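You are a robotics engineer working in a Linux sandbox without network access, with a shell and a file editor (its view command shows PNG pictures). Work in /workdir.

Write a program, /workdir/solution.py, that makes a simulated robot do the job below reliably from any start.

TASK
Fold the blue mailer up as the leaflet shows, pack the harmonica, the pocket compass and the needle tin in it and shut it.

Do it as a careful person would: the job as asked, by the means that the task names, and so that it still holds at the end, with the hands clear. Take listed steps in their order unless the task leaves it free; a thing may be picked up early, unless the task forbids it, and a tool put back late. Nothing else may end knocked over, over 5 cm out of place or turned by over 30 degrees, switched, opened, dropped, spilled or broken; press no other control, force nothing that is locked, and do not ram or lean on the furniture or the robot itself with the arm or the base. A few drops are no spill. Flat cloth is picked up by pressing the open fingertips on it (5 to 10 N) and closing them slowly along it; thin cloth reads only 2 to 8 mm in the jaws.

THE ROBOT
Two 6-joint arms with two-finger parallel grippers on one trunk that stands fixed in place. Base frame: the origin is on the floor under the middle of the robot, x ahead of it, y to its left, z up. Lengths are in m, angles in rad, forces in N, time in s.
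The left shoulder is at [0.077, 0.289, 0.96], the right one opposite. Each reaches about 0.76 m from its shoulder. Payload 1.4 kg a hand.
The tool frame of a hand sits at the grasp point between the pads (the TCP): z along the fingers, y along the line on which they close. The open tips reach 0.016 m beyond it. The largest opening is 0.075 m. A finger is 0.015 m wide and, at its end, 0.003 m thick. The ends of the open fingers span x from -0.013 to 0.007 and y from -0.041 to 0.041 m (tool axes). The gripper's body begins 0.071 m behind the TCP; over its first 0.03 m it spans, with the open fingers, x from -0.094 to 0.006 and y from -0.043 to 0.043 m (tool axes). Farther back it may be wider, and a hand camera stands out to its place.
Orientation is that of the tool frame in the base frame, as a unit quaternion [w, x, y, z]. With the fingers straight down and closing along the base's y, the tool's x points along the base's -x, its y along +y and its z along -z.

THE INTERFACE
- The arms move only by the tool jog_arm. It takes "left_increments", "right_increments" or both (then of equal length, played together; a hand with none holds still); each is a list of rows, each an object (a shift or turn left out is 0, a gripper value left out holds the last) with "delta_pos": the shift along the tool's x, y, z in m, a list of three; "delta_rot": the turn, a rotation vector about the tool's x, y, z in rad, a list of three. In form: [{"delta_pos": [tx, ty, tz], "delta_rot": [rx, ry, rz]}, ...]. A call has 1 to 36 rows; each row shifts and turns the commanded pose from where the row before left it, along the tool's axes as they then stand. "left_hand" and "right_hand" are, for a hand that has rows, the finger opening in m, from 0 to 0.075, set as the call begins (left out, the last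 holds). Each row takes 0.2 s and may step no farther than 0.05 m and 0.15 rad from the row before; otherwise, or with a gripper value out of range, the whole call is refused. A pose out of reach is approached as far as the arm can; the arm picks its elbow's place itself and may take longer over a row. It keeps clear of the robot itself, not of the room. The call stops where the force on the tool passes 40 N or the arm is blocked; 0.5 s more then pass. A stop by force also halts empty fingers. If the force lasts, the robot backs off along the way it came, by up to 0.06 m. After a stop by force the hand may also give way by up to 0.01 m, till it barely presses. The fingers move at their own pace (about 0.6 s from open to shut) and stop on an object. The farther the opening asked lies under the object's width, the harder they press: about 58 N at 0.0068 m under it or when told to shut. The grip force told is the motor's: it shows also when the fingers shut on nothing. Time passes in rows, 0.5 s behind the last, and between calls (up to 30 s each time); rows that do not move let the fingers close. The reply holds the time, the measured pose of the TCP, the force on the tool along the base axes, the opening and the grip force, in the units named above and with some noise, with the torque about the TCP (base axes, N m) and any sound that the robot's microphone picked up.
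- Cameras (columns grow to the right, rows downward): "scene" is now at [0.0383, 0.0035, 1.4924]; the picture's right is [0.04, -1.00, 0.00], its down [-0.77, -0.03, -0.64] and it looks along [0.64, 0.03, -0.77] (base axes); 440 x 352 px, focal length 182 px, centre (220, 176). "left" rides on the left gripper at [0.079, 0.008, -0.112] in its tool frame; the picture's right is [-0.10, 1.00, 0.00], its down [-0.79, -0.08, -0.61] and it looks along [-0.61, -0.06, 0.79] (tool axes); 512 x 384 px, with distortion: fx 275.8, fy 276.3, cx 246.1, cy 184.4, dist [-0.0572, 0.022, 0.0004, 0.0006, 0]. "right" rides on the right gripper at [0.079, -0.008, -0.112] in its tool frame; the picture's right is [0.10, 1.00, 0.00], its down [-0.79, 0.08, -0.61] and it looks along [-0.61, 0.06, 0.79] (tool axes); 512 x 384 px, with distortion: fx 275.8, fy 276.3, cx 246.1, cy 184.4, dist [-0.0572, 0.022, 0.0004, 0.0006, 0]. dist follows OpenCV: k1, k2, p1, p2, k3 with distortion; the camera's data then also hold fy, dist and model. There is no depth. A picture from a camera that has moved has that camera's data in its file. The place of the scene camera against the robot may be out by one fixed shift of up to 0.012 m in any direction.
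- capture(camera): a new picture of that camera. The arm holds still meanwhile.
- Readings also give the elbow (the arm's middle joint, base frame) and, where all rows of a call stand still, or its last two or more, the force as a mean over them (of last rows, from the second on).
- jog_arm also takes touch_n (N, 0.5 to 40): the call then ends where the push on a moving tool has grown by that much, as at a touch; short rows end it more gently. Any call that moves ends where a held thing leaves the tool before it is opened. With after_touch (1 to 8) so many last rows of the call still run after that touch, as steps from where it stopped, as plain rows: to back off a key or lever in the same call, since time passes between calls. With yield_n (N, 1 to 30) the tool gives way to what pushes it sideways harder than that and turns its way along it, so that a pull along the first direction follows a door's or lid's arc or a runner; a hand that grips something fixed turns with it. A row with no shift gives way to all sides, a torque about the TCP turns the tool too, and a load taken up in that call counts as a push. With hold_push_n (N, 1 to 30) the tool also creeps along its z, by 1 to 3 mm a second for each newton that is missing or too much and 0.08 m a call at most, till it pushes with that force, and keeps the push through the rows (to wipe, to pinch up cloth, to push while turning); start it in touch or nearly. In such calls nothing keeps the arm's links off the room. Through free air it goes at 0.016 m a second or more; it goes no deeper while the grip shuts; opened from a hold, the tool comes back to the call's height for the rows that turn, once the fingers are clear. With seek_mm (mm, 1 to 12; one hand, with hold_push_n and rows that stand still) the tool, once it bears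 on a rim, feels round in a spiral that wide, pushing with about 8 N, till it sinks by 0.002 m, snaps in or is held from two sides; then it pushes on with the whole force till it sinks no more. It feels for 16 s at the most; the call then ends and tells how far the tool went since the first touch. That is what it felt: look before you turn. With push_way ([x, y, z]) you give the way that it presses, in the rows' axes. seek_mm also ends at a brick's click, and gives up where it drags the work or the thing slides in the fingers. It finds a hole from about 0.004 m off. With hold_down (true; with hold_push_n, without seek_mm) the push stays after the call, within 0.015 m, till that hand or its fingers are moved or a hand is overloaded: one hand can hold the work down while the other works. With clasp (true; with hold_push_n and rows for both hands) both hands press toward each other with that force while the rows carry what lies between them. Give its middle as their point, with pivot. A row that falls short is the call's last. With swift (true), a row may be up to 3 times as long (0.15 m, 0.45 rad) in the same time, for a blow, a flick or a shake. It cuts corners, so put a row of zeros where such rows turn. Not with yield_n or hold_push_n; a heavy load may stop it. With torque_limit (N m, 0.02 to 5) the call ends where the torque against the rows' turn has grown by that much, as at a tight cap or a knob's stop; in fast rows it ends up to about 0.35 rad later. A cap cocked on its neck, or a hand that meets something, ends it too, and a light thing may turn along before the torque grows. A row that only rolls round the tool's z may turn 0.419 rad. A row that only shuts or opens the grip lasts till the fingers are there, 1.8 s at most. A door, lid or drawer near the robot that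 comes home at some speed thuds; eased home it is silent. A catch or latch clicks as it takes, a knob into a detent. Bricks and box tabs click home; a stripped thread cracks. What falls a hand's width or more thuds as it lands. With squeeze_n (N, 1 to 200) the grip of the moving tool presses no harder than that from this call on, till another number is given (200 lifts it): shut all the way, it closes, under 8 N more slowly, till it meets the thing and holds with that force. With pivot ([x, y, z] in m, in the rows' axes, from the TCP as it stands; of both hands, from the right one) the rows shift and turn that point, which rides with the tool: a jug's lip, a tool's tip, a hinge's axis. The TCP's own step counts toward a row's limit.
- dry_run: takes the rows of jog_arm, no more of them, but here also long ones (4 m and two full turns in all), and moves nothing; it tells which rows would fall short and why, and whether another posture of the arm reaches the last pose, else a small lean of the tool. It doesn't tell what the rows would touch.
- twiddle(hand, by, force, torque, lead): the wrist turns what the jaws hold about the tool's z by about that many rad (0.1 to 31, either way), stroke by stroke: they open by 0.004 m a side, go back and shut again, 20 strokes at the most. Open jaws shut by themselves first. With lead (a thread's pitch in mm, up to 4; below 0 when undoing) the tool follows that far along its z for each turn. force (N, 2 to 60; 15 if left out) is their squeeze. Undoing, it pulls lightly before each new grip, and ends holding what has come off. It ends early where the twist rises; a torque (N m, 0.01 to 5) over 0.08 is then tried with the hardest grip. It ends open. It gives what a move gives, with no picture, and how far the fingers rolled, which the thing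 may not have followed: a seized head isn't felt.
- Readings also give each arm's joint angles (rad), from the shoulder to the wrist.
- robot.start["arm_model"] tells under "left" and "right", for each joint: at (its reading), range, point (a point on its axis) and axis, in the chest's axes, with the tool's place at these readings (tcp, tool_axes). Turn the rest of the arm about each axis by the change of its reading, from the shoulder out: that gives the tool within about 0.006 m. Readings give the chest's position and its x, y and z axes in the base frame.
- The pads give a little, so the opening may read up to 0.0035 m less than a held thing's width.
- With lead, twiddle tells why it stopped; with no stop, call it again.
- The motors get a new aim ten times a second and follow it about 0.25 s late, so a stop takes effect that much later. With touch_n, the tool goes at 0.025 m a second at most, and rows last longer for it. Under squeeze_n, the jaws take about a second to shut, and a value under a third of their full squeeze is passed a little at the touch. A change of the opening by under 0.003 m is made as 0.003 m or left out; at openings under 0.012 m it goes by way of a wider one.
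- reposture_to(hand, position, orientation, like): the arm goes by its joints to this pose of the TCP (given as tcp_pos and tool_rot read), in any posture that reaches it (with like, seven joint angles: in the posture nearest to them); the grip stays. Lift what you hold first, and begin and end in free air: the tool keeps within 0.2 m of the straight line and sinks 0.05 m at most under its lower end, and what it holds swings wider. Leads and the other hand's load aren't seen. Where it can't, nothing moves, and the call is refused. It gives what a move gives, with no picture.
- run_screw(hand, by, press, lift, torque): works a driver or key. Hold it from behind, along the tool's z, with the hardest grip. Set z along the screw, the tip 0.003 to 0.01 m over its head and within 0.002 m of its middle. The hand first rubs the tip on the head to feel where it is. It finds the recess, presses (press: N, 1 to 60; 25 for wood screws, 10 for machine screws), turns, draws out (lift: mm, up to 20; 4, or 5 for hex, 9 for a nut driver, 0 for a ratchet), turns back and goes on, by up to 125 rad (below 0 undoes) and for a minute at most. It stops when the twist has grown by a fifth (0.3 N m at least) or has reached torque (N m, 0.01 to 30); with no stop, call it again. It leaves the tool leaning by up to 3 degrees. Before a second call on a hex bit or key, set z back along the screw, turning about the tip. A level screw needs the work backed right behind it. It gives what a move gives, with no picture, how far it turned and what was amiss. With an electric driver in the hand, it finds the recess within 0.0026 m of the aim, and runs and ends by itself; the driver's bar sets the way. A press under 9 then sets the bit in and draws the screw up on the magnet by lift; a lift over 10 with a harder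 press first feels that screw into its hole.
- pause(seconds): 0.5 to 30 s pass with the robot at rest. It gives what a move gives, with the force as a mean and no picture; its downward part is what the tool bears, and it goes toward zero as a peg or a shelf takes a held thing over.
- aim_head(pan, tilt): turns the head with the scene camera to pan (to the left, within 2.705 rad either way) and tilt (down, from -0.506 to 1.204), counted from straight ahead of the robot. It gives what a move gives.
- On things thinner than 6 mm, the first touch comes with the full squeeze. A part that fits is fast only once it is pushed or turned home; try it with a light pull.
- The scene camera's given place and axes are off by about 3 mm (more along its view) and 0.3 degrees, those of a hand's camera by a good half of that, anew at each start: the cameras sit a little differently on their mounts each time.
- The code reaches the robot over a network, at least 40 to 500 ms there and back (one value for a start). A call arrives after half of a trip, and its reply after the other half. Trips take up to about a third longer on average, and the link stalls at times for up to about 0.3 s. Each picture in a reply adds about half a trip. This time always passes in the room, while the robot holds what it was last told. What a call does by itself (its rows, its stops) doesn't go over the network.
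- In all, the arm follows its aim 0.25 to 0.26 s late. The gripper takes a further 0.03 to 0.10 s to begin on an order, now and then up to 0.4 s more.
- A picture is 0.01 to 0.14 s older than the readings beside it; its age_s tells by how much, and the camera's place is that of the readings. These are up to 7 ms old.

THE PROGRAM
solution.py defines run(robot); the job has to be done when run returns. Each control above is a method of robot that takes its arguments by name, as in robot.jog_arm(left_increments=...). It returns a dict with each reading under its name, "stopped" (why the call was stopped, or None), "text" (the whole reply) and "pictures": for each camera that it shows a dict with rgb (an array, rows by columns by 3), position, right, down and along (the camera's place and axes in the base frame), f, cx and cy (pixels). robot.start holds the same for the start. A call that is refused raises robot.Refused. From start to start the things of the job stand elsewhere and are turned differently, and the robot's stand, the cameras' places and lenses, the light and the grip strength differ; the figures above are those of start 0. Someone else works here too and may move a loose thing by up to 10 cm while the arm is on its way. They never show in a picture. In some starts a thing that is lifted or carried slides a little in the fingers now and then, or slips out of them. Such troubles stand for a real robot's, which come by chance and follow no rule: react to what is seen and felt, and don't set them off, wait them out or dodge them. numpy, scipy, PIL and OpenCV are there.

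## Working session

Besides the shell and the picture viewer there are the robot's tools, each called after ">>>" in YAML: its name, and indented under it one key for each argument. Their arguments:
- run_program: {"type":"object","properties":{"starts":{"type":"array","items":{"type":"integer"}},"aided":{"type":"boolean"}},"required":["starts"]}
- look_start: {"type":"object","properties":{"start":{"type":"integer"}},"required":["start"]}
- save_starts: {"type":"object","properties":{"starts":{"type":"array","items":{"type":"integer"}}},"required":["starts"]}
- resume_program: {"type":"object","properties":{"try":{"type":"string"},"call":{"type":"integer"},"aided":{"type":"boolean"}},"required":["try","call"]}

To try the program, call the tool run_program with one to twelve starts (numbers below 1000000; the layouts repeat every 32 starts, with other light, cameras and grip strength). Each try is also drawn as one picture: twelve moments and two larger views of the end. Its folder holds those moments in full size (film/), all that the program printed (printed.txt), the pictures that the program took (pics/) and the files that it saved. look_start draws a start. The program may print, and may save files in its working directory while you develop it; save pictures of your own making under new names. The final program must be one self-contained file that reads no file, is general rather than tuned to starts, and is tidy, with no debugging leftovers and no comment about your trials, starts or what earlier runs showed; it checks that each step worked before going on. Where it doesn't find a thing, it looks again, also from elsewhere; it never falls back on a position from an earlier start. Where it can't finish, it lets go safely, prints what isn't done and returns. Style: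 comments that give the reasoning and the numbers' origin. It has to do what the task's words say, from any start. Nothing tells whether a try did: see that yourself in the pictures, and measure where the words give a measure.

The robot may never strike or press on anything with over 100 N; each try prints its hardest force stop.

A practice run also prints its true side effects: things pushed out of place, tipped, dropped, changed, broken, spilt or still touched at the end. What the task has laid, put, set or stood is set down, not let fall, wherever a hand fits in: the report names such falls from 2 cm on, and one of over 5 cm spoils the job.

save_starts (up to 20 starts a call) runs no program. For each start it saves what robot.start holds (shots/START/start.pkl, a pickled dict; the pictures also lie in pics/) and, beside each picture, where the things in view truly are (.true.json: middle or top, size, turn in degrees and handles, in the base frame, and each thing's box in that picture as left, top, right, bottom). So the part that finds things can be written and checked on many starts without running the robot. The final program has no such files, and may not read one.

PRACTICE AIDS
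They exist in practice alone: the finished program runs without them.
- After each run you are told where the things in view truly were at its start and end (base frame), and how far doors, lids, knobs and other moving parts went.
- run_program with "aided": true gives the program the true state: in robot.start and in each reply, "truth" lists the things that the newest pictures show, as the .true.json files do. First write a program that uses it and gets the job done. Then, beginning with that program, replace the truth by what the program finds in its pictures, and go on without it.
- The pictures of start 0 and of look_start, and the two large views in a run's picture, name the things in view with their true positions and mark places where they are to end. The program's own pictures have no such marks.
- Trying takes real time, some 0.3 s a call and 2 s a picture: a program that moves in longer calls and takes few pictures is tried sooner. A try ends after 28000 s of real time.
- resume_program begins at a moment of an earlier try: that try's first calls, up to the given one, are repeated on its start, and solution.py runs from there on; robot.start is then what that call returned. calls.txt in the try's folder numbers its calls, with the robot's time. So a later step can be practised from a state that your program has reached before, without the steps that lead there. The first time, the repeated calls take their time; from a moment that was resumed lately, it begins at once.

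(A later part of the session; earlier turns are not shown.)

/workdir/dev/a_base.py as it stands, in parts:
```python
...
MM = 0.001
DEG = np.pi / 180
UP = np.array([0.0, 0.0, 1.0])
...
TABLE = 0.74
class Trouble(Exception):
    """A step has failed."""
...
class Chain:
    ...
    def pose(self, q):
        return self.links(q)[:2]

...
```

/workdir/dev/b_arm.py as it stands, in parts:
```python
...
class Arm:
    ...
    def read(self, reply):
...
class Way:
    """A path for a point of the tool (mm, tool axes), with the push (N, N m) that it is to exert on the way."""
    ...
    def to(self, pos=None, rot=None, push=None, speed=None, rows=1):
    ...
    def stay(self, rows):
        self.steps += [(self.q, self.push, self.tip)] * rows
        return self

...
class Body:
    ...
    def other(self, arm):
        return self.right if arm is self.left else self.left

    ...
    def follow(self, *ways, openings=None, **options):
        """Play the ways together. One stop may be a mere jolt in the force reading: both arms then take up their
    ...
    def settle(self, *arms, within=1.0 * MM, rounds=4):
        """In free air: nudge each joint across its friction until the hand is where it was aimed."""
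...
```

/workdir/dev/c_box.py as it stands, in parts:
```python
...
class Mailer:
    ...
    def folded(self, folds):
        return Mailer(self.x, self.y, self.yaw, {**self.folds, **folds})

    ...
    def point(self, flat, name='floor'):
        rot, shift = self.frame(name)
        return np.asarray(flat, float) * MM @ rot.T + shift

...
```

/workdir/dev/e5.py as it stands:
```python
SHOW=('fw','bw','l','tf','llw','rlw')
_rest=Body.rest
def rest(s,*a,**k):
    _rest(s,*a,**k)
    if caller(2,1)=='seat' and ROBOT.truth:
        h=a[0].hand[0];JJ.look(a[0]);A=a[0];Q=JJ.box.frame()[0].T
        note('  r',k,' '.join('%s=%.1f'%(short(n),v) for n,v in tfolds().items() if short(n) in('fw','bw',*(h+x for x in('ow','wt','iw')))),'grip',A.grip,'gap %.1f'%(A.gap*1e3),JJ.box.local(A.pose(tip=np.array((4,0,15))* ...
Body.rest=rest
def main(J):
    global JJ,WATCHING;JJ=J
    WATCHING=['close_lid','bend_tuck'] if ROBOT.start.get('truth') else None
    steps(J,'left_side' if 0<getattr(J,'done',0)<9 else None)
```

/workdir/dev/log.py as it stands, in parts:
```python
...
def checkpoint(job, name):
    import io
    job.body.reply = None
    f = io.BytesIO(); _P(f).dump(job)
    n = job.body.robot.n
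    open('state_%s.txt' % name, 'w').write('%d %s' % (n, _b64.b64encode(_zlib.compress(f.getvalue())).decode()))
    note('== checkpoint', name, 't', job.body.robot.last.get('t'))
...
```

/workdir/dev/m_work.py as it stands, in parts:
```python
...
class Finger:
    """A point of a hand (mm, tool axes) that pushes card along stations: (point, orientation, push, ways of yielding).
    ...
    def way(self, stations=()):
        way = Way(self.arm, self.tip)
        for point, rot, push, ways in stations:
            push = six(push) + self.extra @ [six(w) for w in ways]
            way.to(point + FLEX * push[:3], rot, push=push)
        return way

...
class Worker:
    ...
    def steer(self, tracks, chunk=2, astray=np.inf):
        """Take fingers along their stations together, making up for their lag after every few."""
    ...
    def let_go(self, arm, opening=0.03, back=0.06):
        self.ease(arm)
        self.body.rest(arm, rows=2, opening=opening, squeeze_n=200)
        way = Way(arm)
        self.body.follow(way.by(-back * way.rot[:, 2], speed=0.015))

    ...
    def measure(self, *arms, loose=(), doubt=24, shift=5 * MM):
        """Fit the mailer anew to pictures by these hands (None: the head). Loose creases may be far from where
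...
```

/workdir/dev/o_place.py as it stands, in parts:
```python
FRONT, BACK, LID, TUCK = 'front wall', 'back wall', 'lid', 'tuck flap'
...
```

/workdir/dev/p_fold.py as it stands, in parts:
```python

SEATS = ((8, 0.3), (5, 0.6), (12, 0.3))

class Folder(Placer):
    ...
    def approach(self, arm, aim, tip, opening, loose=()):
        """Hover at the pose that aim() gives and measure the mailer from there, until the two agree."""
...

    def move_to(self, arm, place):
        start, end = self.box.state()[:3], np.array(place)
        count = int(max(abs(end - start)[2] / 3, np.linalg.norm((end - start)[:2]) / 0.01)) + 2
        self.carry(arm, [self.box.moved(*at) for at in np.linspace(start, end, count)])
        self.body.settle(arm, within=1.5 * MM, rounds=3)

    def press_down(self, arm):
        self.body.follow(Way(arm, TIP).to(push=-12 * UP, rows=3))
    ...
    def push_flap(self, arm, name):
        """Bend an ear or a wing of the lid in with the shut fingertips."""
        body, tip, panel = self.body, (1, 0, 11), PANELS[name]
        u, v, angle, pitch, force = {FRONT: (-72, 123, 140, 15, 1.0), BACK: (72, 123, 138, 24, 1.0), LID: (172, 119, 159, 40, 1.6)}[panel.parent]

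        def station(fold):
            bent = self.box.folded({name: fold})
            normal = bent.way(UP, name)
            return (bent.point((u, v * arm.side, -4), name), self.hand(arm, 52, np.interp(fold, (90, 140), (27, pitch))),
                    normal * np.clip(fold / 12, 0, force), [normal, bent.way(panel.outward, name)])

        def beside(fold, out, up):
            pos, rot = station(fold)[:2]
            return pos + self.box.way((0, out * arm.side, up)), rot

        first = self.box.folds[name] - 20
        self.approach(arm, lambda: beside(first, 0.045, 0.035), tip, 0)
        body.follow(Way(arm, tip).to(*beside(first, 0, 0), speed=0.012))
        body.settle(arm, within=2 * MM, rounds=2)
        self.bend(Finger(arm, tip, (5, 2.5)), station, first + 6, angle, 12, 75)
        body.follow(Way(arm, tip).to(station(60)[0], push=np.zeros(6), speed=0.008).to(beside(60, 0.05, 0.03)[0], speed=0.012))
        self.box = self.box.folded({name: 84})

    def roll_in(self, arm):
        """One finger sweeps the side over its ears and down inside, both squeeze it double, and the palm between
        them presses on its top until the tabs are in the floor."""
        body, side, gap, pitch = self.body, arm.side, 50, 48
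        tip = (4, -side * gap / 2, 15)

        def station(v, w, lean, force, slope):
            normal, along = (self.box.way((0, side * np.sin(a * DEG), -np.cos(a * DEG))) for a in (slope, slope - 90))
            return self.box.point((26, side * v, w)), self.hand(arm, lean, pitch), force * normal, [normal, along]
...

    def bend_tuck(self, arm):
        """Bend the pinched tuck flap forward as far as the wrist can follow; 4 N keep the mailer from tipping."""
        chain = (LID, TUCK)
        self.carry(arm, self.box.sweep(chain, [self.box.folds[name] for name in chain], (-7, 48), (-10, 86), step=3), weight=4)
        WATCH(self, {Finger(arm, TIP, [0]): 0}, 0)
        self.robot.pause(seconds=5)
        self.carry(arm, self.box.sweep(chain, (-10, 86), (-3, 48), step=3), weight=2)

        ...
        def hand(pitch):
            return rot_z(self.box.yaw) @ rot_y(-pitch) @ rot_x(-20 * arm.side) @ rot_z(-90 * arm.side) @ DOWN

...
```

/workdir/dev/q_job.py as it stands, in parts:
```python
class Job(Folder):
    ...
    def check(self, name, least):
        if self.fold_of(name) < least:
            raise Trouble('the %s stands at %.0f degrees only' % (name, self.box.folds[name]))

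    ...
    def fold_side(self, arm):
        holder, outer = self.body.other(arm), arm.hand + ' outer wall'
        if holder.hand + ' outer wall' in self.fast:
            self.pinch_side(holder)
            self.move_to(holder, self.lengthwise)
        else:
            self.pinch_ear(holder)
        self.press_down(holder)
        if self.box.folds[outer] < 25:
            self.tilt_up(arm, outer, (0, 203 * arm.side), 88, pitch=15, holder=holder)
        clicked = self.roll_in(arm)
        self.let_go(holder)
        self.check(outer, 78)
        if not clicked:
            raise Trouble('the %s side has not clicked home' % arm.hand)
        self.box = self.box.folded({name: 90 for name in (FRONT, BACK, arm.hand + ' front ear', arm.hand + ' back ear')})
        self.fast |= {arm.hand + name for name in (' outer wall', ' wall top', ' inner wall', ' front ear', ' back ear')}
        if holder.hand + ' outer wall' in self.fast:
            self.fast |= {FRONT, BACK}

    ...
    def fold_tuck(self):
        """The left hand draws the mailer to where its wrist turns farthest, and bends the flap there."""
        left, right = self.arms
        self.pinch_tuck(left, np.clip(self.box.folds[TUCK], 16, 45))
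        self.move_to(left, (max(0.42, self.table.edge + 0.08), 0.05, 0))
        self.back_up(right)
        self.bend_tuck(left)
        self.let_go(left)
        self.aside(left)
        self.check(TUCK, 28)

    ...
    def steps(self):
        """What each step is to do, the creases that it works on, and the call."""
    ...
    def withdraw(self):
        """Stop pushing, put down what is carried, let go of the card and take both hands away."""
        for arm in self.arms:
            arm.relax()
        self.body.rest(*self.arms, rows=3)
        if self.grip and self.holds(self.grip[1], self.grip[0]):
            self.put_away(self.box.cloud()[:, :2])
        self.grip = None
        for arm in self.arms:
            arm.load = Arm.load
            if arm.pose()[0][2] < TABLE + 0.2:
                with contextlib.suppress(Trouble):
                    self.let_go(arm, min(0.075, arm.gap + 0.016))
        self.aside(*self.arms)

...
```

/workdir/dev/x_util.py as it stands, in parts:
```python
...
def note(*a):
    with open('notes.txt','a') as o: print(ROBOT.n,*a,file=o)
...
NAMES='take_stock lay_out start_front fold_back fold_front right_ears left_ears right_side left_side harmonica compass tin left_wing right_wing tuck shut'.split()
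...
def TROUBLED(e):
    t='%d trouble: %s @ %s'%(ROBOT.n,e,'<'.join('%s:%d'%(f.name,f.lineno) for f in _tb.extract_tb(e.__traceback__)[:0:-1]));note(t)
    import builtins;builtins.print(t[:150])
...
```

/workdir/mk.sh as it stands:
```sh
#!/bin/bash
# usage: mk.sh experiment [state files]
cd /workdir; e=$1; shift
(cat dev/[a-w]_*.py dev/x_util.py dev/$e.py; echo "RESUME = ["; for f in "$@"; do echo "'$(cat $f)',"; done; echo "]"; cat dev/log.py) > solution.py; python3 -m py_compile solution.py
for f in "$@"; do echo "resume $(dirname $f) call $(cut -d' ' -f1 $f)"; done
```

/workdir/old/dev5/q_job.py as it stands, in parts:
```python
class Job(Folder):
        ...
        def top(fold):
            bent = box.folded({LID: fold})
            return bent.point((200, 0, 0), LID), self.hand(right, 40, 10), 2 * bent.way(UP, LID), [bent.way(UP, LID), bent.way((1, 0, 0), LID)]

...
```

```bash
cd /workdir; python3 - <<'E'
def sub(path,a,b):
    s=open(path).read();assert s.count(a)==1,(path,a,s.count(a));open(path,'w').write(s.replace(a,b))
P='dev/p_fold.py'
sub(P,'''    def move_to(self, arm, place):
''','''    def move_to(self, arm, place, rounds=3):
''')
sub(P,'''        self.body.settle(arm, within=1.5 * MM, rounds=3)

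    def press_down''','''        self.body.settle(arm, within=1.5 * MM, rounds=rounds)

    def press_down''')
sub(P,'''        u, v, angle, pitch, force = {FRONT: (-72, 123, 140, 15, 1.0), BACK: (72, 123, 138, 24, 1.0), LID: (172, 119, 159, 40, 1.6)}[panel.parent]
''','''        # Where to push (u, v), how far, the hand's lean and its first and last pitch, and the crease's resistance (N).
        # At the back ear, these take the fingers past the front ear with 11 mm to spare.
        u, v, angle, lean, pitches, force = {FRONT: (-72, 123, 140, 52, (27, 15), 1.0), BACK: (77, 119, 138, 48, (22, 22), 1.1),
                                             LID: (172, 119, 159, 52, (27, 40), 1.6)}[panel.parent]
''')
sub(P,'''self.hand(arm, 52, np.interp(fold, (90, 140), (27, pitch))),''','''self.hand(arm, lean, np.interp(fold, (90, 140), pitches)),''')
s=open(P).read()
a=s.index('    def roll_in(self');b=s.index('    def bend_tuck(self')
s=s[:a]+'''    def right_front(self, arm):
        """Nudge the front wall upright: a rising side levers it outward by its ear, and that ear then props the side up."""
        tip = (-1, 0, 14)

        def before(out):
            return self.box.point((-53 - out, 45 * arm.side, 50)), self.hand(arm, 25, 20)

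        self.approach(arm, lambda: (before(30)[0] + 0.03 * UP, before(30)[1]), tip, 0, loose=[arm.hand + ' outer wall'])
        self.body.follow(Way(arm, tip).to(*before(22), speed=0.012))
        self.body.settle(arm, within=2 * MM, rounds=2)
        self.body.follow(Way(arm, tip).to(*before(-3), push=self.box.way((3, 0, 0)), speed=0.004).stay(10).to(*before(25), push=np.zeros(3), speed=0.008))
        self.box = self.box.folded({FRONT: 87})

    def roll_in(self, arm):
        """One finger sweeps the side over its ears and down inside, until the jaws have it double between them.
        Returns whether its tab has then clicked into the floor."""
        body, side, gap, pitch = self.body, arm.side, 50, 48
        tip, names = (4, -side * gap / 2, 15), [arm.hand + name for name in (' outer wall', ' wall top', ' inner wall')]

        def station(v, w, lean, force, slope):
            normal, along = (self.box.way((0, side * np.sin(a * DEG), -np.cos(a * DEG))) for a in (slope, slope - 90))
            return self.box.point((26, side * v, w)), self.hand(arm, lean, pitch), force * normal, [normal, along]

        # The path (v, w, lean, force, slope of the card) follows the inner wall's end as it swings in.
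        keys = [(88.3 + 108 * np.cos(a * DEG), 108 * np.sin(a * DEG), 52, 1.5 * min(1, (a - 30) / 40), a - 180) for a in range(30, 91, 5)]
        path = np.array([(88, 108, 52, 3, -90), (70, 102, 50, 3, -68), (55, 91, 45, 3, -45), (47, 78, 34, 3, -22),
                         (44.7, 66, 25, 3, 0), (42, 50, 15, 3, 20), (42, 33, 6, 3, 35)])
        if self.box.folds[names[2]] > 35:   # rolled before and sprung open: the other finger raises the outer wall
            path[:2] = (108, 80, 52, 0, -90), (80, 85, 50, 2, -68)
            keys = [path[0]]
        keys += list(np.linspace(path[:-1], path[1:], 5, axis=1)[:, 1:].reshape(-1, 5))
        self.approach(arm, lambda: (station(*keys[0])[0] + self.box.way((0, 0.04 * side, 0.01)), station(*keys[0])[1]), tip, gap * MM,
                      loose=names[:1])
        if self.box.folds[names[0]] < 20:
            raise Trouble('the %s side has not come up' % arm.hand)
        box, stations, body.heard = self.box, [station(*key) for key in keys], ''
        body.follow(Way(arm, tip).to(*stations[0][:2], speed=0.01))
        body.settle(arm, within=2 * MM, rounds=2)
        self.steer({Finger(arm, tip, (9, 2.5)): stations + stations[-1:] * 4})
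        tip, rot = (4, 0, 15), self.hand(arm, 0, pitch)
        body.follow(Way(arm, tip).to(box.point((28, side * 72, 28)), rot, push=-2 * UP, rows=3), openings={arm: 0.036})
        body.follow(Way(arm, tip).to(box.point((32, side * 82, 22)), push=-1 * UP, rows=3), openings={arm: 0.022})
        self.box = box.folded(dict.fromkeys(names, 90))
        clicked = any(self.seat(arm, pitch, *how) for how in SEATS)
        self.let_go(arm, back=0.09)
        return clicked

    def seat(self, arm, pitch, squeeze, twist):
        """The tab only finds its slot while the inner wall lies against the ears. A hard squeeze takes it there, a light
        one (N) and a twist (N m) keep it there, and the palm between the fingers presses it home from the top."""
        body, box, side, tip, palm = self.body, self.box, arm.side, (4, 0, 15), (6, 0, -71)
        torque = box.way((side * twist, 0, 0))
        body.follow(Way(arm, tip).to(box.point((32, side * 85, 23)), self.hand(arm, 0, pitch), push=np.zeros(6), rows=3))
        body.rest(arm, rows=3, opening=0, squeeze_n=200)
        body.rest(arm, rows=3, opening=0, squeeze_n=squeeze)
        if SKIP: return False
        body.follow(Way(arm, palm).to(box.point((-28, side * 84, 66)), self.hand(arm, -2, pitch), push=np.r_[-10 * UP, torque], speed=0.004))
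        body.rest(arm, rows=1)
        body.follow(Way(arm, palm).to(push=np.r_[-19 * UP, torque], rows=3))
        body.rest(arm, rows=3)
        body.rest(arm, rows=2, opening=0.016, squeeze_n=200)
        return 'click' in body.heard

'''+s[b:]
s=s.replace("SEATS = ((8, 0.3), (5, 0.6), (12, 0.3))","SEATS = ((8, 0.3), (5, 0.5), (12, 0.3), (8, 0));SKIP=False")
open(P,'w').write(s)
Q='dev/q_job.py'
sub(Q,'''        holder, outer = self.body.other(arm), arm.hand + ' outer wall'
        if holder.hand + ' outer wall' in self.fast:
''','''        """A side that stands by itself at the start of a further try has latched unheard."""
        holder, outer = self.body.other(arm), arm.hand + ' outer wall'
        second, standing = holder.hand + ' outer wall' in self.fast, self.box.folds[outer] > 84
        if second:
''')
sub(Q,'''        clicked = self.roll_in(arm)
        self.let_go(holder)
        self.check(outer, 78)
        if not clicked:
''','''        if not second:
            self.right_front(arm)
        clicked = self.roll_in(arm)
        self.let_go(holder)
        self.check(outer, 78)
        if not clicked and not standing:
''')
sub(Q,'''        if holder.hand + ' outer wall' in self.fast:
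            self.fast |=''','''        if second:
            self.fast |=''')
sub(Q,"0.05, 0))\n        self.back_up","0.05, 0), rounds=0)\n        self.back_up")
sub(Q,"self.let_go(arm, min(0.075, arm.gap + 0.016))","self.let_go(arm, 0.075 if arm.pose()[0][2] > TABLE + 0.11 else min(0.075, arm.gap + 0.016))")
s=open('dev/e5.py').read()
s=s.replace("    steps(J,'left_side' if 0<getattr(J,'done',0)<9 else None)","""    if J.done<9:
        J.fold_side(J.right);checkpoint(J,'right_side')
        global SKIP,SEATS
        keep_,SEATS,SKIP=SEATS,SEATS[:1],True
        try: J.fold_side(J.left)
        except Trouble as e: TROUBLED(e)
        SEATS,SKIP=keep_,False
        J.withdraw();J.measure(None,*J.arms,loose=['left outer wall','left wall top','left inner wall'],doubt=45,shift=0.05)
        J.fold_side(J.left)
    else:
        for name,(_,_,f,*a) in list(zip(NAMES,J.steps()))[J.done:]:
            note('=====',name);f(*a);J.done+=1;checkpoint(J,name)""")
open('dev/e5.py','w').write(s)
E
./mk.sh e5 runs/078_start48/state_left_ears.txt runs/078_start60/state_left_wing.txt; python3 mock.py runs/078_start{60,34,47,48,56}/state_fold_front.txt
```

```text
resume runs/078_start48 call 647
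resume runs/078_start60 call 1139
#### runs/078_start60/state_fold_front.txt
   lid height 65.9
#### runs/078_start34/state_fold_front.txt
     ! plate l 3 travel<pinch
     ! room l 8 travel<pick
     ! room l 8 pick<pack
   lid height 65.9
#### runs/078_start47/state_fold_front.txt
   lid height 65.9
#### runs/078_start48/state_fold_front.txt
   lid height 65.9
#### runs/078_start56/state_fold_front.txt
   lid height 65.9
```

```bash
cd /workdir && ls && wc -l dev/* solution.py && cat mk.sh
```

```text
__pycache__
cal1.py
cal2.py
cal3.py
cal4.py
det.py
det2.py
dev
flat1.py
flat2.py
fm.sh
geo.py
inb.py
inh.py
it1.py
it2.py
it3.py
kin.py
kp.py
last.sh
lib.py
look58.py
m1.py
m2.py
m3.py
m4.py
m5.py
mk.sh
mock.py
mont.py
nt.sh
off.py
old
p1.py
p2.py
p3.py
p4.py
p5.py
pics
plan.py
r1.py
reach.py
rect.py
room.py
runs
shots
slot.py
solution.py
st.py
st2.py
start0
sv.py
t1.py
t2.py
tab.py
top.py
v
wing.py
   134 dev/a_base.py
   281 dev/b_arm.py
   116 dev/c_box.py
   330 dev/d_see.py
    12 dev/e1.py
    10 dev/e2.py
     6 dev/e3.py
    13 dev/e4.py
    23 dev/e5.py
   160 dev/f_room.py
    77 dev/log.py
   203 dev/m_work.py
   226 dev/n_pack.py
   110 dev/o_place.py
   413 dev/p_fold.py
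   187 dev/q_job.py
    94 dev/x_util.py
  2358 solution.py
  4753 total
#!/bin/bash
# usage: mk.sh experiment [state files]
cd /workdir; e=$1; shift
(cat dev/[a-w]_*.py dev/x_util.py dev/$e.py; echo "RESUME = ["; for f in "$@"; do echo "'$(cat $f)',"; done; echo "]"; cat dev/log.py) > solution.py; python3 -m py_compile solution.py
for f in "$@"; do echo "resume $(dirname $f) call $(cut -d' ' -f1 $f)"; done
```

```bash
cd /workdir && cat dev/p_fold.py
```

```text
SEATS = ((8, 0.3), (5, 0.5), (12, 0.3), (8, 0));SKIP=False


class Folder(Placer):
    """The hands' moves on the mailer. Card springs back by over a third of a bend, so each crease is bent to about
    145 degrees and held there to stay near 90."""

    def approach(self, arm, aim, tip, opening, loose=()):
        """Hover at the pose that aim() gives and measure the mailer from there, until the two agree."""
        for _ in range(3):
            pos, rot = aim()
            self.travel(arm, pos, rot, tip, opening)
            self.body.settle(arm, within=3 * MM, rounds=1)
            self.measure(None, *self.arms, loose=loose)
            if np.linalg.norm(aim()[0] - pos) < 0.015:
                break

    # ---- holding the mailer

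    def hold(self, arm, spot, panel='floor', lean=35, pitch=10, force=21, brace=5, via=(0, 0, 0.07)):
        """Press the shut fingers on a level panel, braced against the other hand's push."""
        body, tip, level = self.body, (5, 3 * arm.side, 14), self.box.folds.copy()

        def place():
            return self.box.folded(level).point((*spot, CARD / 2), panel) + CARD / 2 * MM * UP

        self.aside(body.other(arm))
        self.approach(arm, lambda: (place() + self.box.way(via), self.hand(arm, lean, pitch)), tip, 0)
        point = place()
        body.follow(Way(arm, tip).to(point + 0.012 * UP, self.hand(arm, lean, pitch), speed=0.02))
        body.settle(arm, within=2 * MM, rounds=2)
        body.follow(Way(arm, tip).to(point, speed=0.005).to(push=-force * UP - brace * arm.side * self.hand(arm)[:, 1], rows=4))

    def unhold(self, arm, via=(0, 0, 0.08)):
        self.body.follow(Way(arm, arm.tip / MM).by(-arm.lag()[:3] * (1, 1, 0), push=np.zeros(6), rows=3).by(self.box.way(via), speed=0.015))

    def pinch(self, arm, name, grip, opening, folds):
        """Take a panel by its faces, coming in along the fingers. The jaws set the creases to these folds.
        grip(mailer) gives the pose."""
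        def hover():
            pos, rot = grip(self.box.folded(folds))
            return pos - 0.075 * rot[:, 2], rot

        self.aside(self.body.other(arm))
        self.approach(arm, hover, TIP, opening)
        self.box = self.box.folded(folds)
        pos, rot = grip(self.box)
        self.body.follow(Way(arm, TIP).to(pos - 0.06 * rot[:, 2], rot, speed=0.012))
        self.body.settle(arm, within=2 * MM, rounds=2)
        self.body.follow(Way(arm, TIP).to(pos, speed=0.012))
        self.close_on(arm, name)

    def close_on(self, arm, name):
        """Shut gently, in two steps, and note where the hand sits on the panel."""
        thickness = 9 * MM if name == 'floor' else CARD * MM
        self.body.settle(arm, within=1.5 * MM, rounds=2)
        self.body.rest(arm, opening=thickness + 0.006)
        self.body.rest(arm, rows=3, opening=0)
        print('   pinch', name, arm.hand, '%.1f' % (arm.gap * 1e3))
        if not -0.002 < arm.gap - thickness < 0.002:
            raise Trouble('the %s hand has missed the %s' % (arm.hand, name))
        pos, rot = arm.pose(arm.q_aim, np.array(TIP) * MM)
        self.held = name, self.box.local(pos, name), self.box.frame(name)[0].T @ rot

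    def pinch_front(self, arm):
        """Take the standing front wall from above, the hand leaning away along it."""
        tilt = rot_x(-30 * arm.side) @ rot_z(-90 * arm.side) @ DOWN
        self.pinch(arm, FRONT, lambda box: (box.point((-90, 45 * arm.side, CARD / 2), FRONT), rot_z(box.yaw) @ tilt), 0.036, {FRONT: 90})

    def pinch_tuck(self, arm, fold=16):
        """Take the tuck flap from above. That holds the lid, leaning back a little so that its wings clear the sides."""
        tilt = rot_y(6 - fold) @ rot_x(-30 * arm.side) @ rot_z(-90 * arm.side) @ DOWN
        self.pinch(arm, TUCK, lambda box: (box.point((232, 35 * arm.side, CARD / 2), TUCK), rot_z(box.yaw) @ tilt), 0.06, {LID: -6, TUCK: fold})

    def pinch_side(self, arm):
        self.pinch(arm, 'floor', lambda box: (box.point((-5, 85 * arm.side, 32)), self.hand(arm, 0, 28)), 0.04, {})

    def pinch_ear(self, arm):
        """Take the folded back ear from above and bear down on it, which sets the back wall upright."""
        name = arm.hand + ' back ear'

        def grip(box):
            rot = box.frame(name)[0] @ box.folded({BACK: 90}).frame(name)[0].T @ self.hand(arm, 0, 40)
            return box.point((82, 115 * arm.side, CARD / 2), name), rot

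        self.pinch(arm, name, grip, 0.036, {name: 90})
        self.carry(arm, self.box.sweep([BACK], [self.box.folds[BACK]], [90.1], step=4))

    def carry(self, arm, states, weight=0.0):
        """Take the pinched panel through these states of the mailer, bearing down on it with a weight (N)."""
        (name, spot, rot), way = self.held, Way(arm, TIP)
        for box in states:
            way.to(box.point(spot, name), box.frame(name)[0] @ rot, push=-weight * UP)
        self.body.follow(way)
        self.box = states[-1]

    def move_to(self, arm, place, rounds=3):
        start, end = self.box.state()[:3], np.array(place)
        count = int(max(abs(end - start)[2] / 3, np.linalg.norm((end - start)[:2]) / 0.01)) + 2
        self.carry(arm, [self.box.moved(*at) for at in np.linspace(start, end, count)])
        self.body.settle(arm, within=1.5 * MM, rounds=rounds)

    def press_down(self, arm):
        self.body.follow(Way(arm, TIP).to(push=-12 * UP, rows=3))

    def roll_box(self, arm, angle):
        """Tip the pinched mailer about the edge of its floor on the holder's side."""
        name, spot, rot = self.held
        edge, spin = self.box.point((0, 88 * arm.side, 0)), turn(self.box.way((1, 0, 0)), -angle * arm.side * DEG)
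        pos, rot = edge + spin @ (self.box.point(spot, name) - edge), spin @ self.box.frame(name)[0] @ rot
        self.body.follow(Way(arm, TIP).to(push=np.zeros(6), rows=2).to(pos + angle * MM * UP, rot, rows=4))
        self.body.settle(arm, within=1.5 * MM, rounds=2)

    # ---- bending creases

    def lift(self, arm, name, spot, moment, end_on=12.0):
        """Start a flat flap: a pad presses end-on against its cut edge and carries it up to 44 degrees by friction.
        The first 21 degrees of a bend are elastic; the crease's moment (N m) grows over them."""
        body, panel, gap = self.body, PANELS[name], 30
        tip, spot = (1, gap / 2 * arm.side, 14), np.array([*spot, 0.0])
        radius = (spot - panel.hinge) @ panel.outward * MM
        self.approach(arm, lambda: (self.box.point(spot + 10 * panel.outward, name) + 0.06 * UP, self.hand(arm, 8)), tip, gap * MM)
        box, rot = self.box, self.hand(arm, 8)
        start, outward = box.point(spot, name), box.way(panel.outward, name)
        body.follow(Way(arm, tip).to(start + 0.007 * (outward + UP), rot, speed=0.015))
        body.settle(arm, within=2 * MM, rounds=2)
        body.follow(Way(arm, tip).to(start + 0.005 * outward, push=-3 * UP, speed=0.004).to(start, push=-3 * UP - 5 * outward, rows=3)
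                    .to(push=-3 * UP - end_on * outward, rows=3).to(push=-end_on * outward, rows=2))

        def station(fold, share):
            bent = box.folded({name: fold})
            along, normal = bent.way(panel.outward, name), bent.way(UP, name)
            return bent.point(spot, name), rot, normal * share * moment / radius - end_on * along, [normal]

        finger, rest = Finger(arm, tip, [7]), box.folds[name]
        if self.steer({finger: [station(fold, min(1, (fold - rest) / 21)) for fold in np.arange(rest + 2, 45, 2)]}, 3, astray=0.022):
            self.steer({finger: [station(44 - 21 * s, 1 - s) for s in np.linspace(0.2, 1, 5)]}, 5)
        self.box = box.folded({name: 12})
        body.follow(Way(arm, tip).to(push=np.zeros(3), rows=3).by(0.025 * self.box.way(panel.outward, name), speed=0.01).by(0.04 * UP, speed=0.02))

    def tilt_up(self, arm, name, spot, angle, pitch=8, seconds=0, holder=None):
        """Slide one finger's pad under a flap's edge and raise it. Where the flap lies flat, the hand that holds the
        mailer tips it for that moment."""
        body, gap, panel = self.body, 40, PANELS[name]
        tip = (3, gap / 2 * arm.side, 16)

        def under(out):
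            point = self.box.point((*spot, 0), name) + out * self.box.way(panel.outward)
            return np.r_[point[:2], TABLE + 0.006 if holder else max(TABLE + 0.004, point[2] - 0.008)]

        self.approach(arm, lambda: (under(0.04) + 0.05 * UP, self.hand(arm, 53, pitch)), tip, gap * MM)
        box, outward = self.box, self.box.way(panel.outward)
        if holder:
            self.roll_box(holder, 5)
        body.follow(Way(arm, tip).to(under(0.033), self.hand(arm, 53, pitch), speed=0.012))
        body.settle(arm, within=1.5 * MM, rounds=2)
        body.follow(Way(arm, tip).to(under(0.008), speed=0.005))
        if holder:
            self.roll_box(holder, 0)
            self.press_down(holder)

        def station(fold):
            bent = box.folded({name: fold})
            normal, along = bent.way(UP, name), bent.way(panel.outward, name)
            return bent.point((*spot, 0), name), self.hand(arm, np.interp(fold, (0, 120), (53, 38)), pitch), 3 * normal, [normal, along]

        self.bend(Finger(arm, tip, (9, 2.5)), station, box.folds[name], angle, seconds, 0.65 * angle)
        body.follow(Way(arm, tip).to(station(0.4 * angle)[0] + 0.01 * outward, push=np.zeros(6), speed=0.008).by(0.035 * outward, speed=0.01))
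        self.box = box.folded({name: 0.6 * (angle - 9)})

    def bend(self, finger, station, first, angle, seconds, back_to):
        """Push a flap to an angle, hold it, and go back with it so that it doesn't snap."""
        self.steer({finger: [station(fold) for fold in np.r_[np.arange(first, angle, 5), [angle] * 6]]})
        if seconds:
            self.robot.pause(seconds=seconds)
        self.steer({finger: [station(fold) for fold in np.arange(angle, back_to, -6)]})

    def scoop(self, arm, name, spot, pitch=22, opening=0.026):
        """Take a low flap by its faces: the lower finger goes under its edge and lifts it into line with the jaws."""
        body, panel = self.body, PANELS[name]

        def under(out):
            raised = self.box.folded({name: max(self.box.folds[name], 36)})
            along, normal = -raised.way(panel.outward, name), raised.way(UP, name)
            across = cross(normal, along)
            rot = np.array([across, normal, along]).T * (np.array([1, 1, 1]) if across[0] < 0 else np.array([-1, -1, 1]))
            point = self.box.point((*spot, 0), name) + out * self.box.way(panel.outward, panel.parent)
            point[2] = max(TABLE + 0.007, point[2] - 0.008)
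            return point + opening / 2 * normal, rot @ rot_y(-pitch)

        self.approach(arm, lambda: (under(0.046)[0] + 0.05 * UP, under(0)[1]), TIP, opening)
        body.follow(Way(arm, TIP).to(*under(0.036), speed=0.012))
        body.settle(arm, within=2 * MM, rounds=2)
        body.follow(Way(arm, TIP).to(under(0.006)[0], speed=0.006))
        self.box = self.box.folded({name: max(self.box.folds[name], 36)})
        body.follow(Way(arm, TIP).to(self.box.point((*spot, CARD / 2), name), speed=0.005))
        self.close_on(arm, name)

    def raise_lid(self, arm):
        """Lift the back wall by the far end of the lid; a light pull along the lid keeps the creases between straight."""
        self.scoop(arm, TUCK, (253, 0))
        box, (_, spot, rot), chain = self.box, self.held, (BACK, LID, TUCK)

        def station(bent, pull):
            return (bent.point(spot, TUCK), bent.frame(TUCK)[0] @ rot, bent.way((pull, 0, 0), LID),
                    [bent.way(UP, LID), np.r_[0, 0, 0, bent.way((0, 1, 0))]])

        finger, start = Finger(arm, TIP, (10, 0.6)), [box.folds[name] for name in chain]
        self.steer({finger: [station(bent, 1) for bent in box.sweep(chain, start, (start[0] + 15, 8, 14), (80, 8, 7), step=4)]})
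        self.robot.pause(seconds=5)
        self.steer({finger: [station(bent, 0) for bent in box.sweep(chain, (80, 8, 7), (45, 2, 17), step=4)]})
        self.let_go(arm)
        self.box = box.folded({BACK: 40, LID: 0, TUCK: 17})

    def push_wall(self, arm, name, v, angle, last_lean, pitch):
        """Reach in under a wall that is raised a little, and push it over with the shut fingertips."""
        body, tip, outward = self.body, (3, -2 * arm.side, 16), PANELS[name].outward
        spot = 99.5 * outward + (0, v, 0)

        def station(fold):
            bent = self.box.folded({name: fold})
            normal, along = bent.way(UP, name), bent.way(outward, name)
            return (bent.point(spot, name), self.hand(arm, np.interp(fold, (70, 120), (56, last_lean)), pitch),
                    normal * np.clip((fold - self.box.folds[name] + 8) / 12, 0, 4), [normal, along])

        def ahead(out, up=0.0):
            pos, rot = station(max(16, self.box.folds[name] - 25))[:2]
            return pos + self.box.way(out * outward + up * UP), rot

        far = np.interp(self.box.folds[name], (40, 80), (0.17, 0.05)) if name == BACK else 0.03   # clear of the lid
        self.approach(arm, lambda: ahead(far + 0.03, 0.02), tip, 0, loose=[name])
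        if self.box.folds[name] < 15:
            raise Trouble('the %s lies too low to reach under it' % name)
        body.follow(Way(arm, tip).to(*ahead(far, 0.008 * (name == BACK)), speed=0.012))
        body.settle(arm, within=2 * MM, rounds=2)
        body.follow(Way(arm, tip).to(*ahead(0), speed=0.008))
        self.bend(Finger(arm, tip, (9, 2.5)), station, max(20, self.box.folds[name] - 20), angle, 15, 95)
        body.follow(Way(arm, tip).to(station(70)[0] + self.box.way(0.03 * outward), push=np.zeros(6), speed=0.008))
        # Near the end of the bend, the ears meet the flat side walls and are bent back a little.
        self.box = self.box.folded({name: 86, **{ear: -14 for ear in CREASES if PANELS[ear].parent == name and ear.endswith('ear')}})

    def push_flap(self, arm, name):
        """Bend an ear or a wing of the lid in with the shut fingertips."""
        body, tip, panel = self.body, (1, 0, 11), PANELS[name]
        # Where to push (u, v), how far, the hand's lean and its first and last pitch, and the crease's resistance (N).
        # At the back ear, these take the fingers past the front ear with 11 mm to spare.
        u, v, angle, lean, pitches, force = {FRONT: (-72, 123, 140, 52, (27, 15), 1.0), BACK: (77, 119, 138, 48, (22, 22), 1.1),
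                                             LID: (172, 119, 159, 52, (27, 40), 1.6)}[panel.parent]

        def station(fold):
            bent = self.box.folded({name: fold})
            normal = bent.way(UP, name)
            return (bent.point((u, v * arm.side, -4), name), self.hand(arm, lean, np.interp(fold, (90, 140), pitches)),
                    normal * np.clip(fold / 12, 0, force), [normal, bent.way(panel.outward, name)])

        def beside(fold, out, up):
            pos, rot = station(fold)[:2]
            return pos + self.box.way((0, out * arm.side, up)), rot

        first = self.box.folds[name] - 20
        self.approach(arm, lambda: beside(first, 0.045, 0.035), tip, 0)
        body.follow(Way(arm, tip).to(*beside(first, 0, 0), speed=0.012))
        body.settle(arm, within=2 * MM, rounds=2)
        self.bend(Finger(arm, tip, (5, 2.5)), station, first + 6, angle, 12, 75)
        body.follow(Way(arm, tip).to(station(60)[0], push=np.zeros(6), speed=0.008).to(beside(60, 0.05, 0.03)[0], speed=0.012))
        self.box = self.box.folded({name: 84})

    def right_front(self, arm):
        """Nudge the front wall upright: a rising side levers it outward by its ear, and that ear then props the side up."""
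        tip = (-1, 0, 14)

        def before(out):
            return self.box.point((-53 - out, 45 * arm.side, 50)), self.hand(arm, 25, 20)

        self.approach(arm, lambda: (before(30)[0] + 0.03 * UP, before(30)[1]), tip, 0, loose=[arm.hand + ' outer wall'])
        self.body.follow(Way(arm, tip).to(*before(22), speed=0.012))
        self.body.settle(arm, within=2 * MM, rounds=2)
        self.body.follow(Way(arm, tip).to(*before(-3), push=self.box.way((3, 0, 0)), speed=0.004).stay(10).to(*before(25), push=np.zeros(3), speed=0.008))
        self.box = self.box.folded({FRONT: 87})

    def roll_in(self, arm):
        """One finger sweeps the side over its ears and down inside, until the jaws have it double between them.
        Returns whether its tab has then clicked into the floor."""
        body, side, gap, pitch = self.body, arm.side, 50, 48
        tip, names = (4, -side * gap / 2, 15), [arm.hand + name for name in (' outer wall', ' wall top', ' inner wall')]

        def station(v, w, lean, force, slope):
            normal, along = (self.box.way((0, side * np.sin(a * DEG), -np.cos(a * DEG))) for a in (slope, slope - 90))
            return self.box.point((26, side * v, w)), self.hand(arm, lean, pitch), force * normal, [normal, along]

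        # The path (v, w, lean, force, slope of the card) follows the inner wall's end as it swings in.
        keys = [(88.3 + 108 * np.cos(a * DEG), 108 * np.sin(a * DEG), 52, 1.5 * min(1, (a - 30) / 40), a - 180) for a in range(30, 91, 5)]
        path = np.array([(88, 108, 52, 3, -90), (70, 102, 50, 3, -68), (55, 91, 45, 3, -45), (47, 78, 34, 3, -22),
                         (44.7, 66, 25, 3, 0), (42, 50, 15, 3, 20), (42, 33, 6, 3, 35)])
        if self.box.folds[names[2]] > 35:   # rolled before and sprung open: the other finger raises the outer wall
            path[:2] = (108, 80, 52, 0, -90), (80, 85, 50, 2, -68)
            keys = [path[0]]
        keys += list(np.linspace(path[:-1], path[1:], 5, axis=1)[:, 1:].reshape(-1, 5))
        self.approach(arm, lambda: (station(*keys[0])[0] + self.box.way((0, 0.04 * side, 0.01)), station(*keys[0])[1]), tip, gap * MM,
                      loose=names[:1])
        if self.box.folds[names[0]] < 20:
            raise Trouble('the %s side has not come up' % arm.hand)
        box, stations, body.heard = self.box, [station(*key) for key in keys], ''
        body.follow(Way(arm, tip).to(*stations[0][:2], speed=0.01))
        body.settle(arm, within=2 * MM, rounds=2)
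        self.steer({Finger(arm, tip, (9, 2.5)): stations + stations[-1:] * 4})
        tip, rot = (4, 0, 15), self.hand(arm, 0, pitch)
        body.follow(Way(arm, tip).to(box.point((28, side * 72, 28)), rot, push=-2 * UP, rows=3), openings={arm: 0.036})
        body.follow(Way(arm, tip).to(box.point((32, side * 82, 22)), push=-1 * UP, rows=3), openings={arm: 0.022})
        self.box = box.folded(dict.fromkeys(names, 90))
        clicked = any(self.seat(arm, pitch, *how) for how in SEATS)
        self.let_go(arm, back=0.09)
        return clicked

    def seat(self, arm, pitch, squeeze, twist):
        """The tab only finds its slot while the inner wall lies against the ears. A hard squeeze takes it there, a light
        one (N) and a twist (N m) keep it there, and the palm between the fingers presses it home from the top."""
        body, box, side, tip, palm = self.body, self.box, arm.side, (4, 0, 15), (6, 0, -71)
        torque = box.way((side * twist, 0, 0))
        body.follow(Way(arm, tip).to(box.point((32, side * 85, 23)), self.hand(arm, 0, pitch), push=np.zeros(6), rows=3))
        body.rest(arm, rows=3, opening=0, squeeze_n=200)
        body.rest(arm, rows=3, opening=0, squeeze_n=squeeze)
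        if SKIP: return False
        body.follow(Way(arm, palm).to(box.point((-28, side * 84, 66)), self.hand(arm, -2, pitch), push=np.r_[-10 * UP, torque], speed=0.004))
        body.rest(arm, rows=1)
        body.follow(Way(arm, palm).to(push=np.r_[-19 * UP, torque], rows=3))
        body.rest(arm, rows=3)
        body.rest(arm, rows=2, opening=0.016, squeeze_n=200)
        return 'click' in body.heard

    def bend_tuck(self, arm):
        """Bend the pinched tuck flap forward as far as the wrist can follow; 4 N keep the mailer from tipping."""
        chain = (LID, TUCK)
        self.carry(arm, self.box.sweep(chain, [self.box.folds[name] for name in chain], (-7, 48), (-10, 86), step=3), weight=4)
        WATCH(self, {Finger(arm, TIP, [0]): 0}, 0)
        self.robot.pause(seconds=5)
        self.carry(arm, self.box.sweep(chain, (-10, 86), (-3, 48), step=3), weight=2)

    def back_up(self, arm):
        """Set the shut fingertips behind the back wall, as a stop that keeps the mailer from sliding away."""
        tip = (5, 0, 13)

        def behind(out, back):
            rot = self.hand(arm, 55, -4)
            return self.box.point((53 + out, 0, 48)) - back * rot[:, 2], rot

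        self.approach(arm, lambda: behind(30, 0.03), tip, 0)
        self.body.follow(Way(arm, tip).to(*behind(10, 0), speed=0.012))
        self.body.settle(arm, within=1.5 * MM, rounds=2)
        self.body.follow(Way(arm, tip).to(*behind(0, 0), speed=0.003))

    def close_lid(self, arm, tuck=120):
        """Straddle the corner between lid and tuck flap: the front finger pushes the flap down, the jaws carry the
        corner as a wedge into the mailer, and the rear finger presses the lid home. The flap passes the front wall
        from 107 degrees on, and at 115 it meets the wings. Bent beyond 130 it would no longer press on that wall,
        which is what holds the lid."""
        body, v, chain = self.body, 8 * arm.side, (LID, TUCK)

        def hand(pitch):
            return rot_z(self.box.yaw) @ rot_y(-pitch) @ rot_x(-20 * arm.side) @ rot_z(-90 * arm.side) @ DOWN

        def on_tuck(bent, force, pitch=1, closing=0):
            normal, out = bent.way(UP, TUCK), np.interp(bent.folds[TUCK], (50, 110, tuck), (37, 44, 40))
            return (bent.point((214.1 + out, v, 0), TUCK), hand(pitch), force * normal + closing * bent.way(UP, LID),
                    [normal, bent.way((1, 0, 0), TUCK)])

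        def wedge(fold):
            return on_tuck(self.box.folded({LID: fold, TUCK: tuck}), 4.5, 1 + fold / 2, min(1.5, fold / 10))

        def on_lid(fold, pitch, force):
            bent = self.box.folded({LID: fold})
            normal = bent.way(UP, LID)
            return bent.point((214.1 - 42, v, 0), LID), hand(pitch), force * normal, [normal, bent.way((1, 0, 0), LID)]

        def jaws(gap, side, station):
            finger.tip = (2, side * arm.side * gap / 2, 16)
            body.follow(finger.way([station] * 2), openings={arm: gap * MM})
            WATCH(self, {finger: 0}, gap)
            finger.make_up(station[3])

        finger = Finger(arm, (2, -arm.side * 26, 16), (3, 2.5))
        self.approach(arm, lambda: (on_tuck(self.box, 0)[0] + 0.04 * UP, hand(10)), finger.tip, 0.052)
        lid, first = (self.box.folds[name] for name in chain)
        body.follow(Way(arm, finger.tip).to(on_tuck(self.box, 0)[0] + 0.01 * UP, hand(1), speed=0.008))
        body.settle(arm, within=1.5 * MM, rounds=3)
        self.steer({finger: [on_tuck(bent, min(2.5, (bent.folds[TUCK] - first) / 8)) for bent in self.box.sweep(chain, (lid, first), (lid + 2, 90), (0, 110), step=4)]})
        finger = Finger(arm, finger.tip, (1.5, 7), (-7, -4))
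        jaws(40, -1, wedge(2))
        self.steer({finger: [wedge(fold) for fold in [*range(4, 46, 3), *range(46, 69, 2), 68, 68]]})
        for _ in range(5):
            if arm.lag()[2] > -0.003:
                break
            self.steer({finger: [wedge(68)] * 2})
        else:
            raise Trouble('the tuck flap does not pass the front wall')
        finger = Finger(arm, finger.tip, (5, 2.5))
        for gap, pitch in ((48, 24), (54, 14), (66, 8)):
            jaws(gap, 1, on_lid(69, pitch, 2.5))
        self.steer({finger: [on_lid(fold, 8, 4) for fold in [*range(72, 94, 3), 94, 94]]})
        self.robot.pause(seconds=5)
        body.follow(Way(arm, finger.tip).by(0.06 * UP, push=np.zeros(3), speed=0.004))
        self.box = self.box.folded({LID: 90, TUCK: 90})

    def press_lid(self, arm):
        """Press the lid down near its front edge. Returns how high above the table the fingertips have come to rest."""
        self.box = self.box.folded({LID: 90, TUCK: 90})
        self.hold(arm, (190, 15 * arm.side), LID, lean=10, pitch=15, force=14, brace=0)
        self.robot.pause(seconds=10)
        height = arm.pose(tip=arm.tip)[0][2] - TABLE
        self.unhold(arm)
        return height
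```

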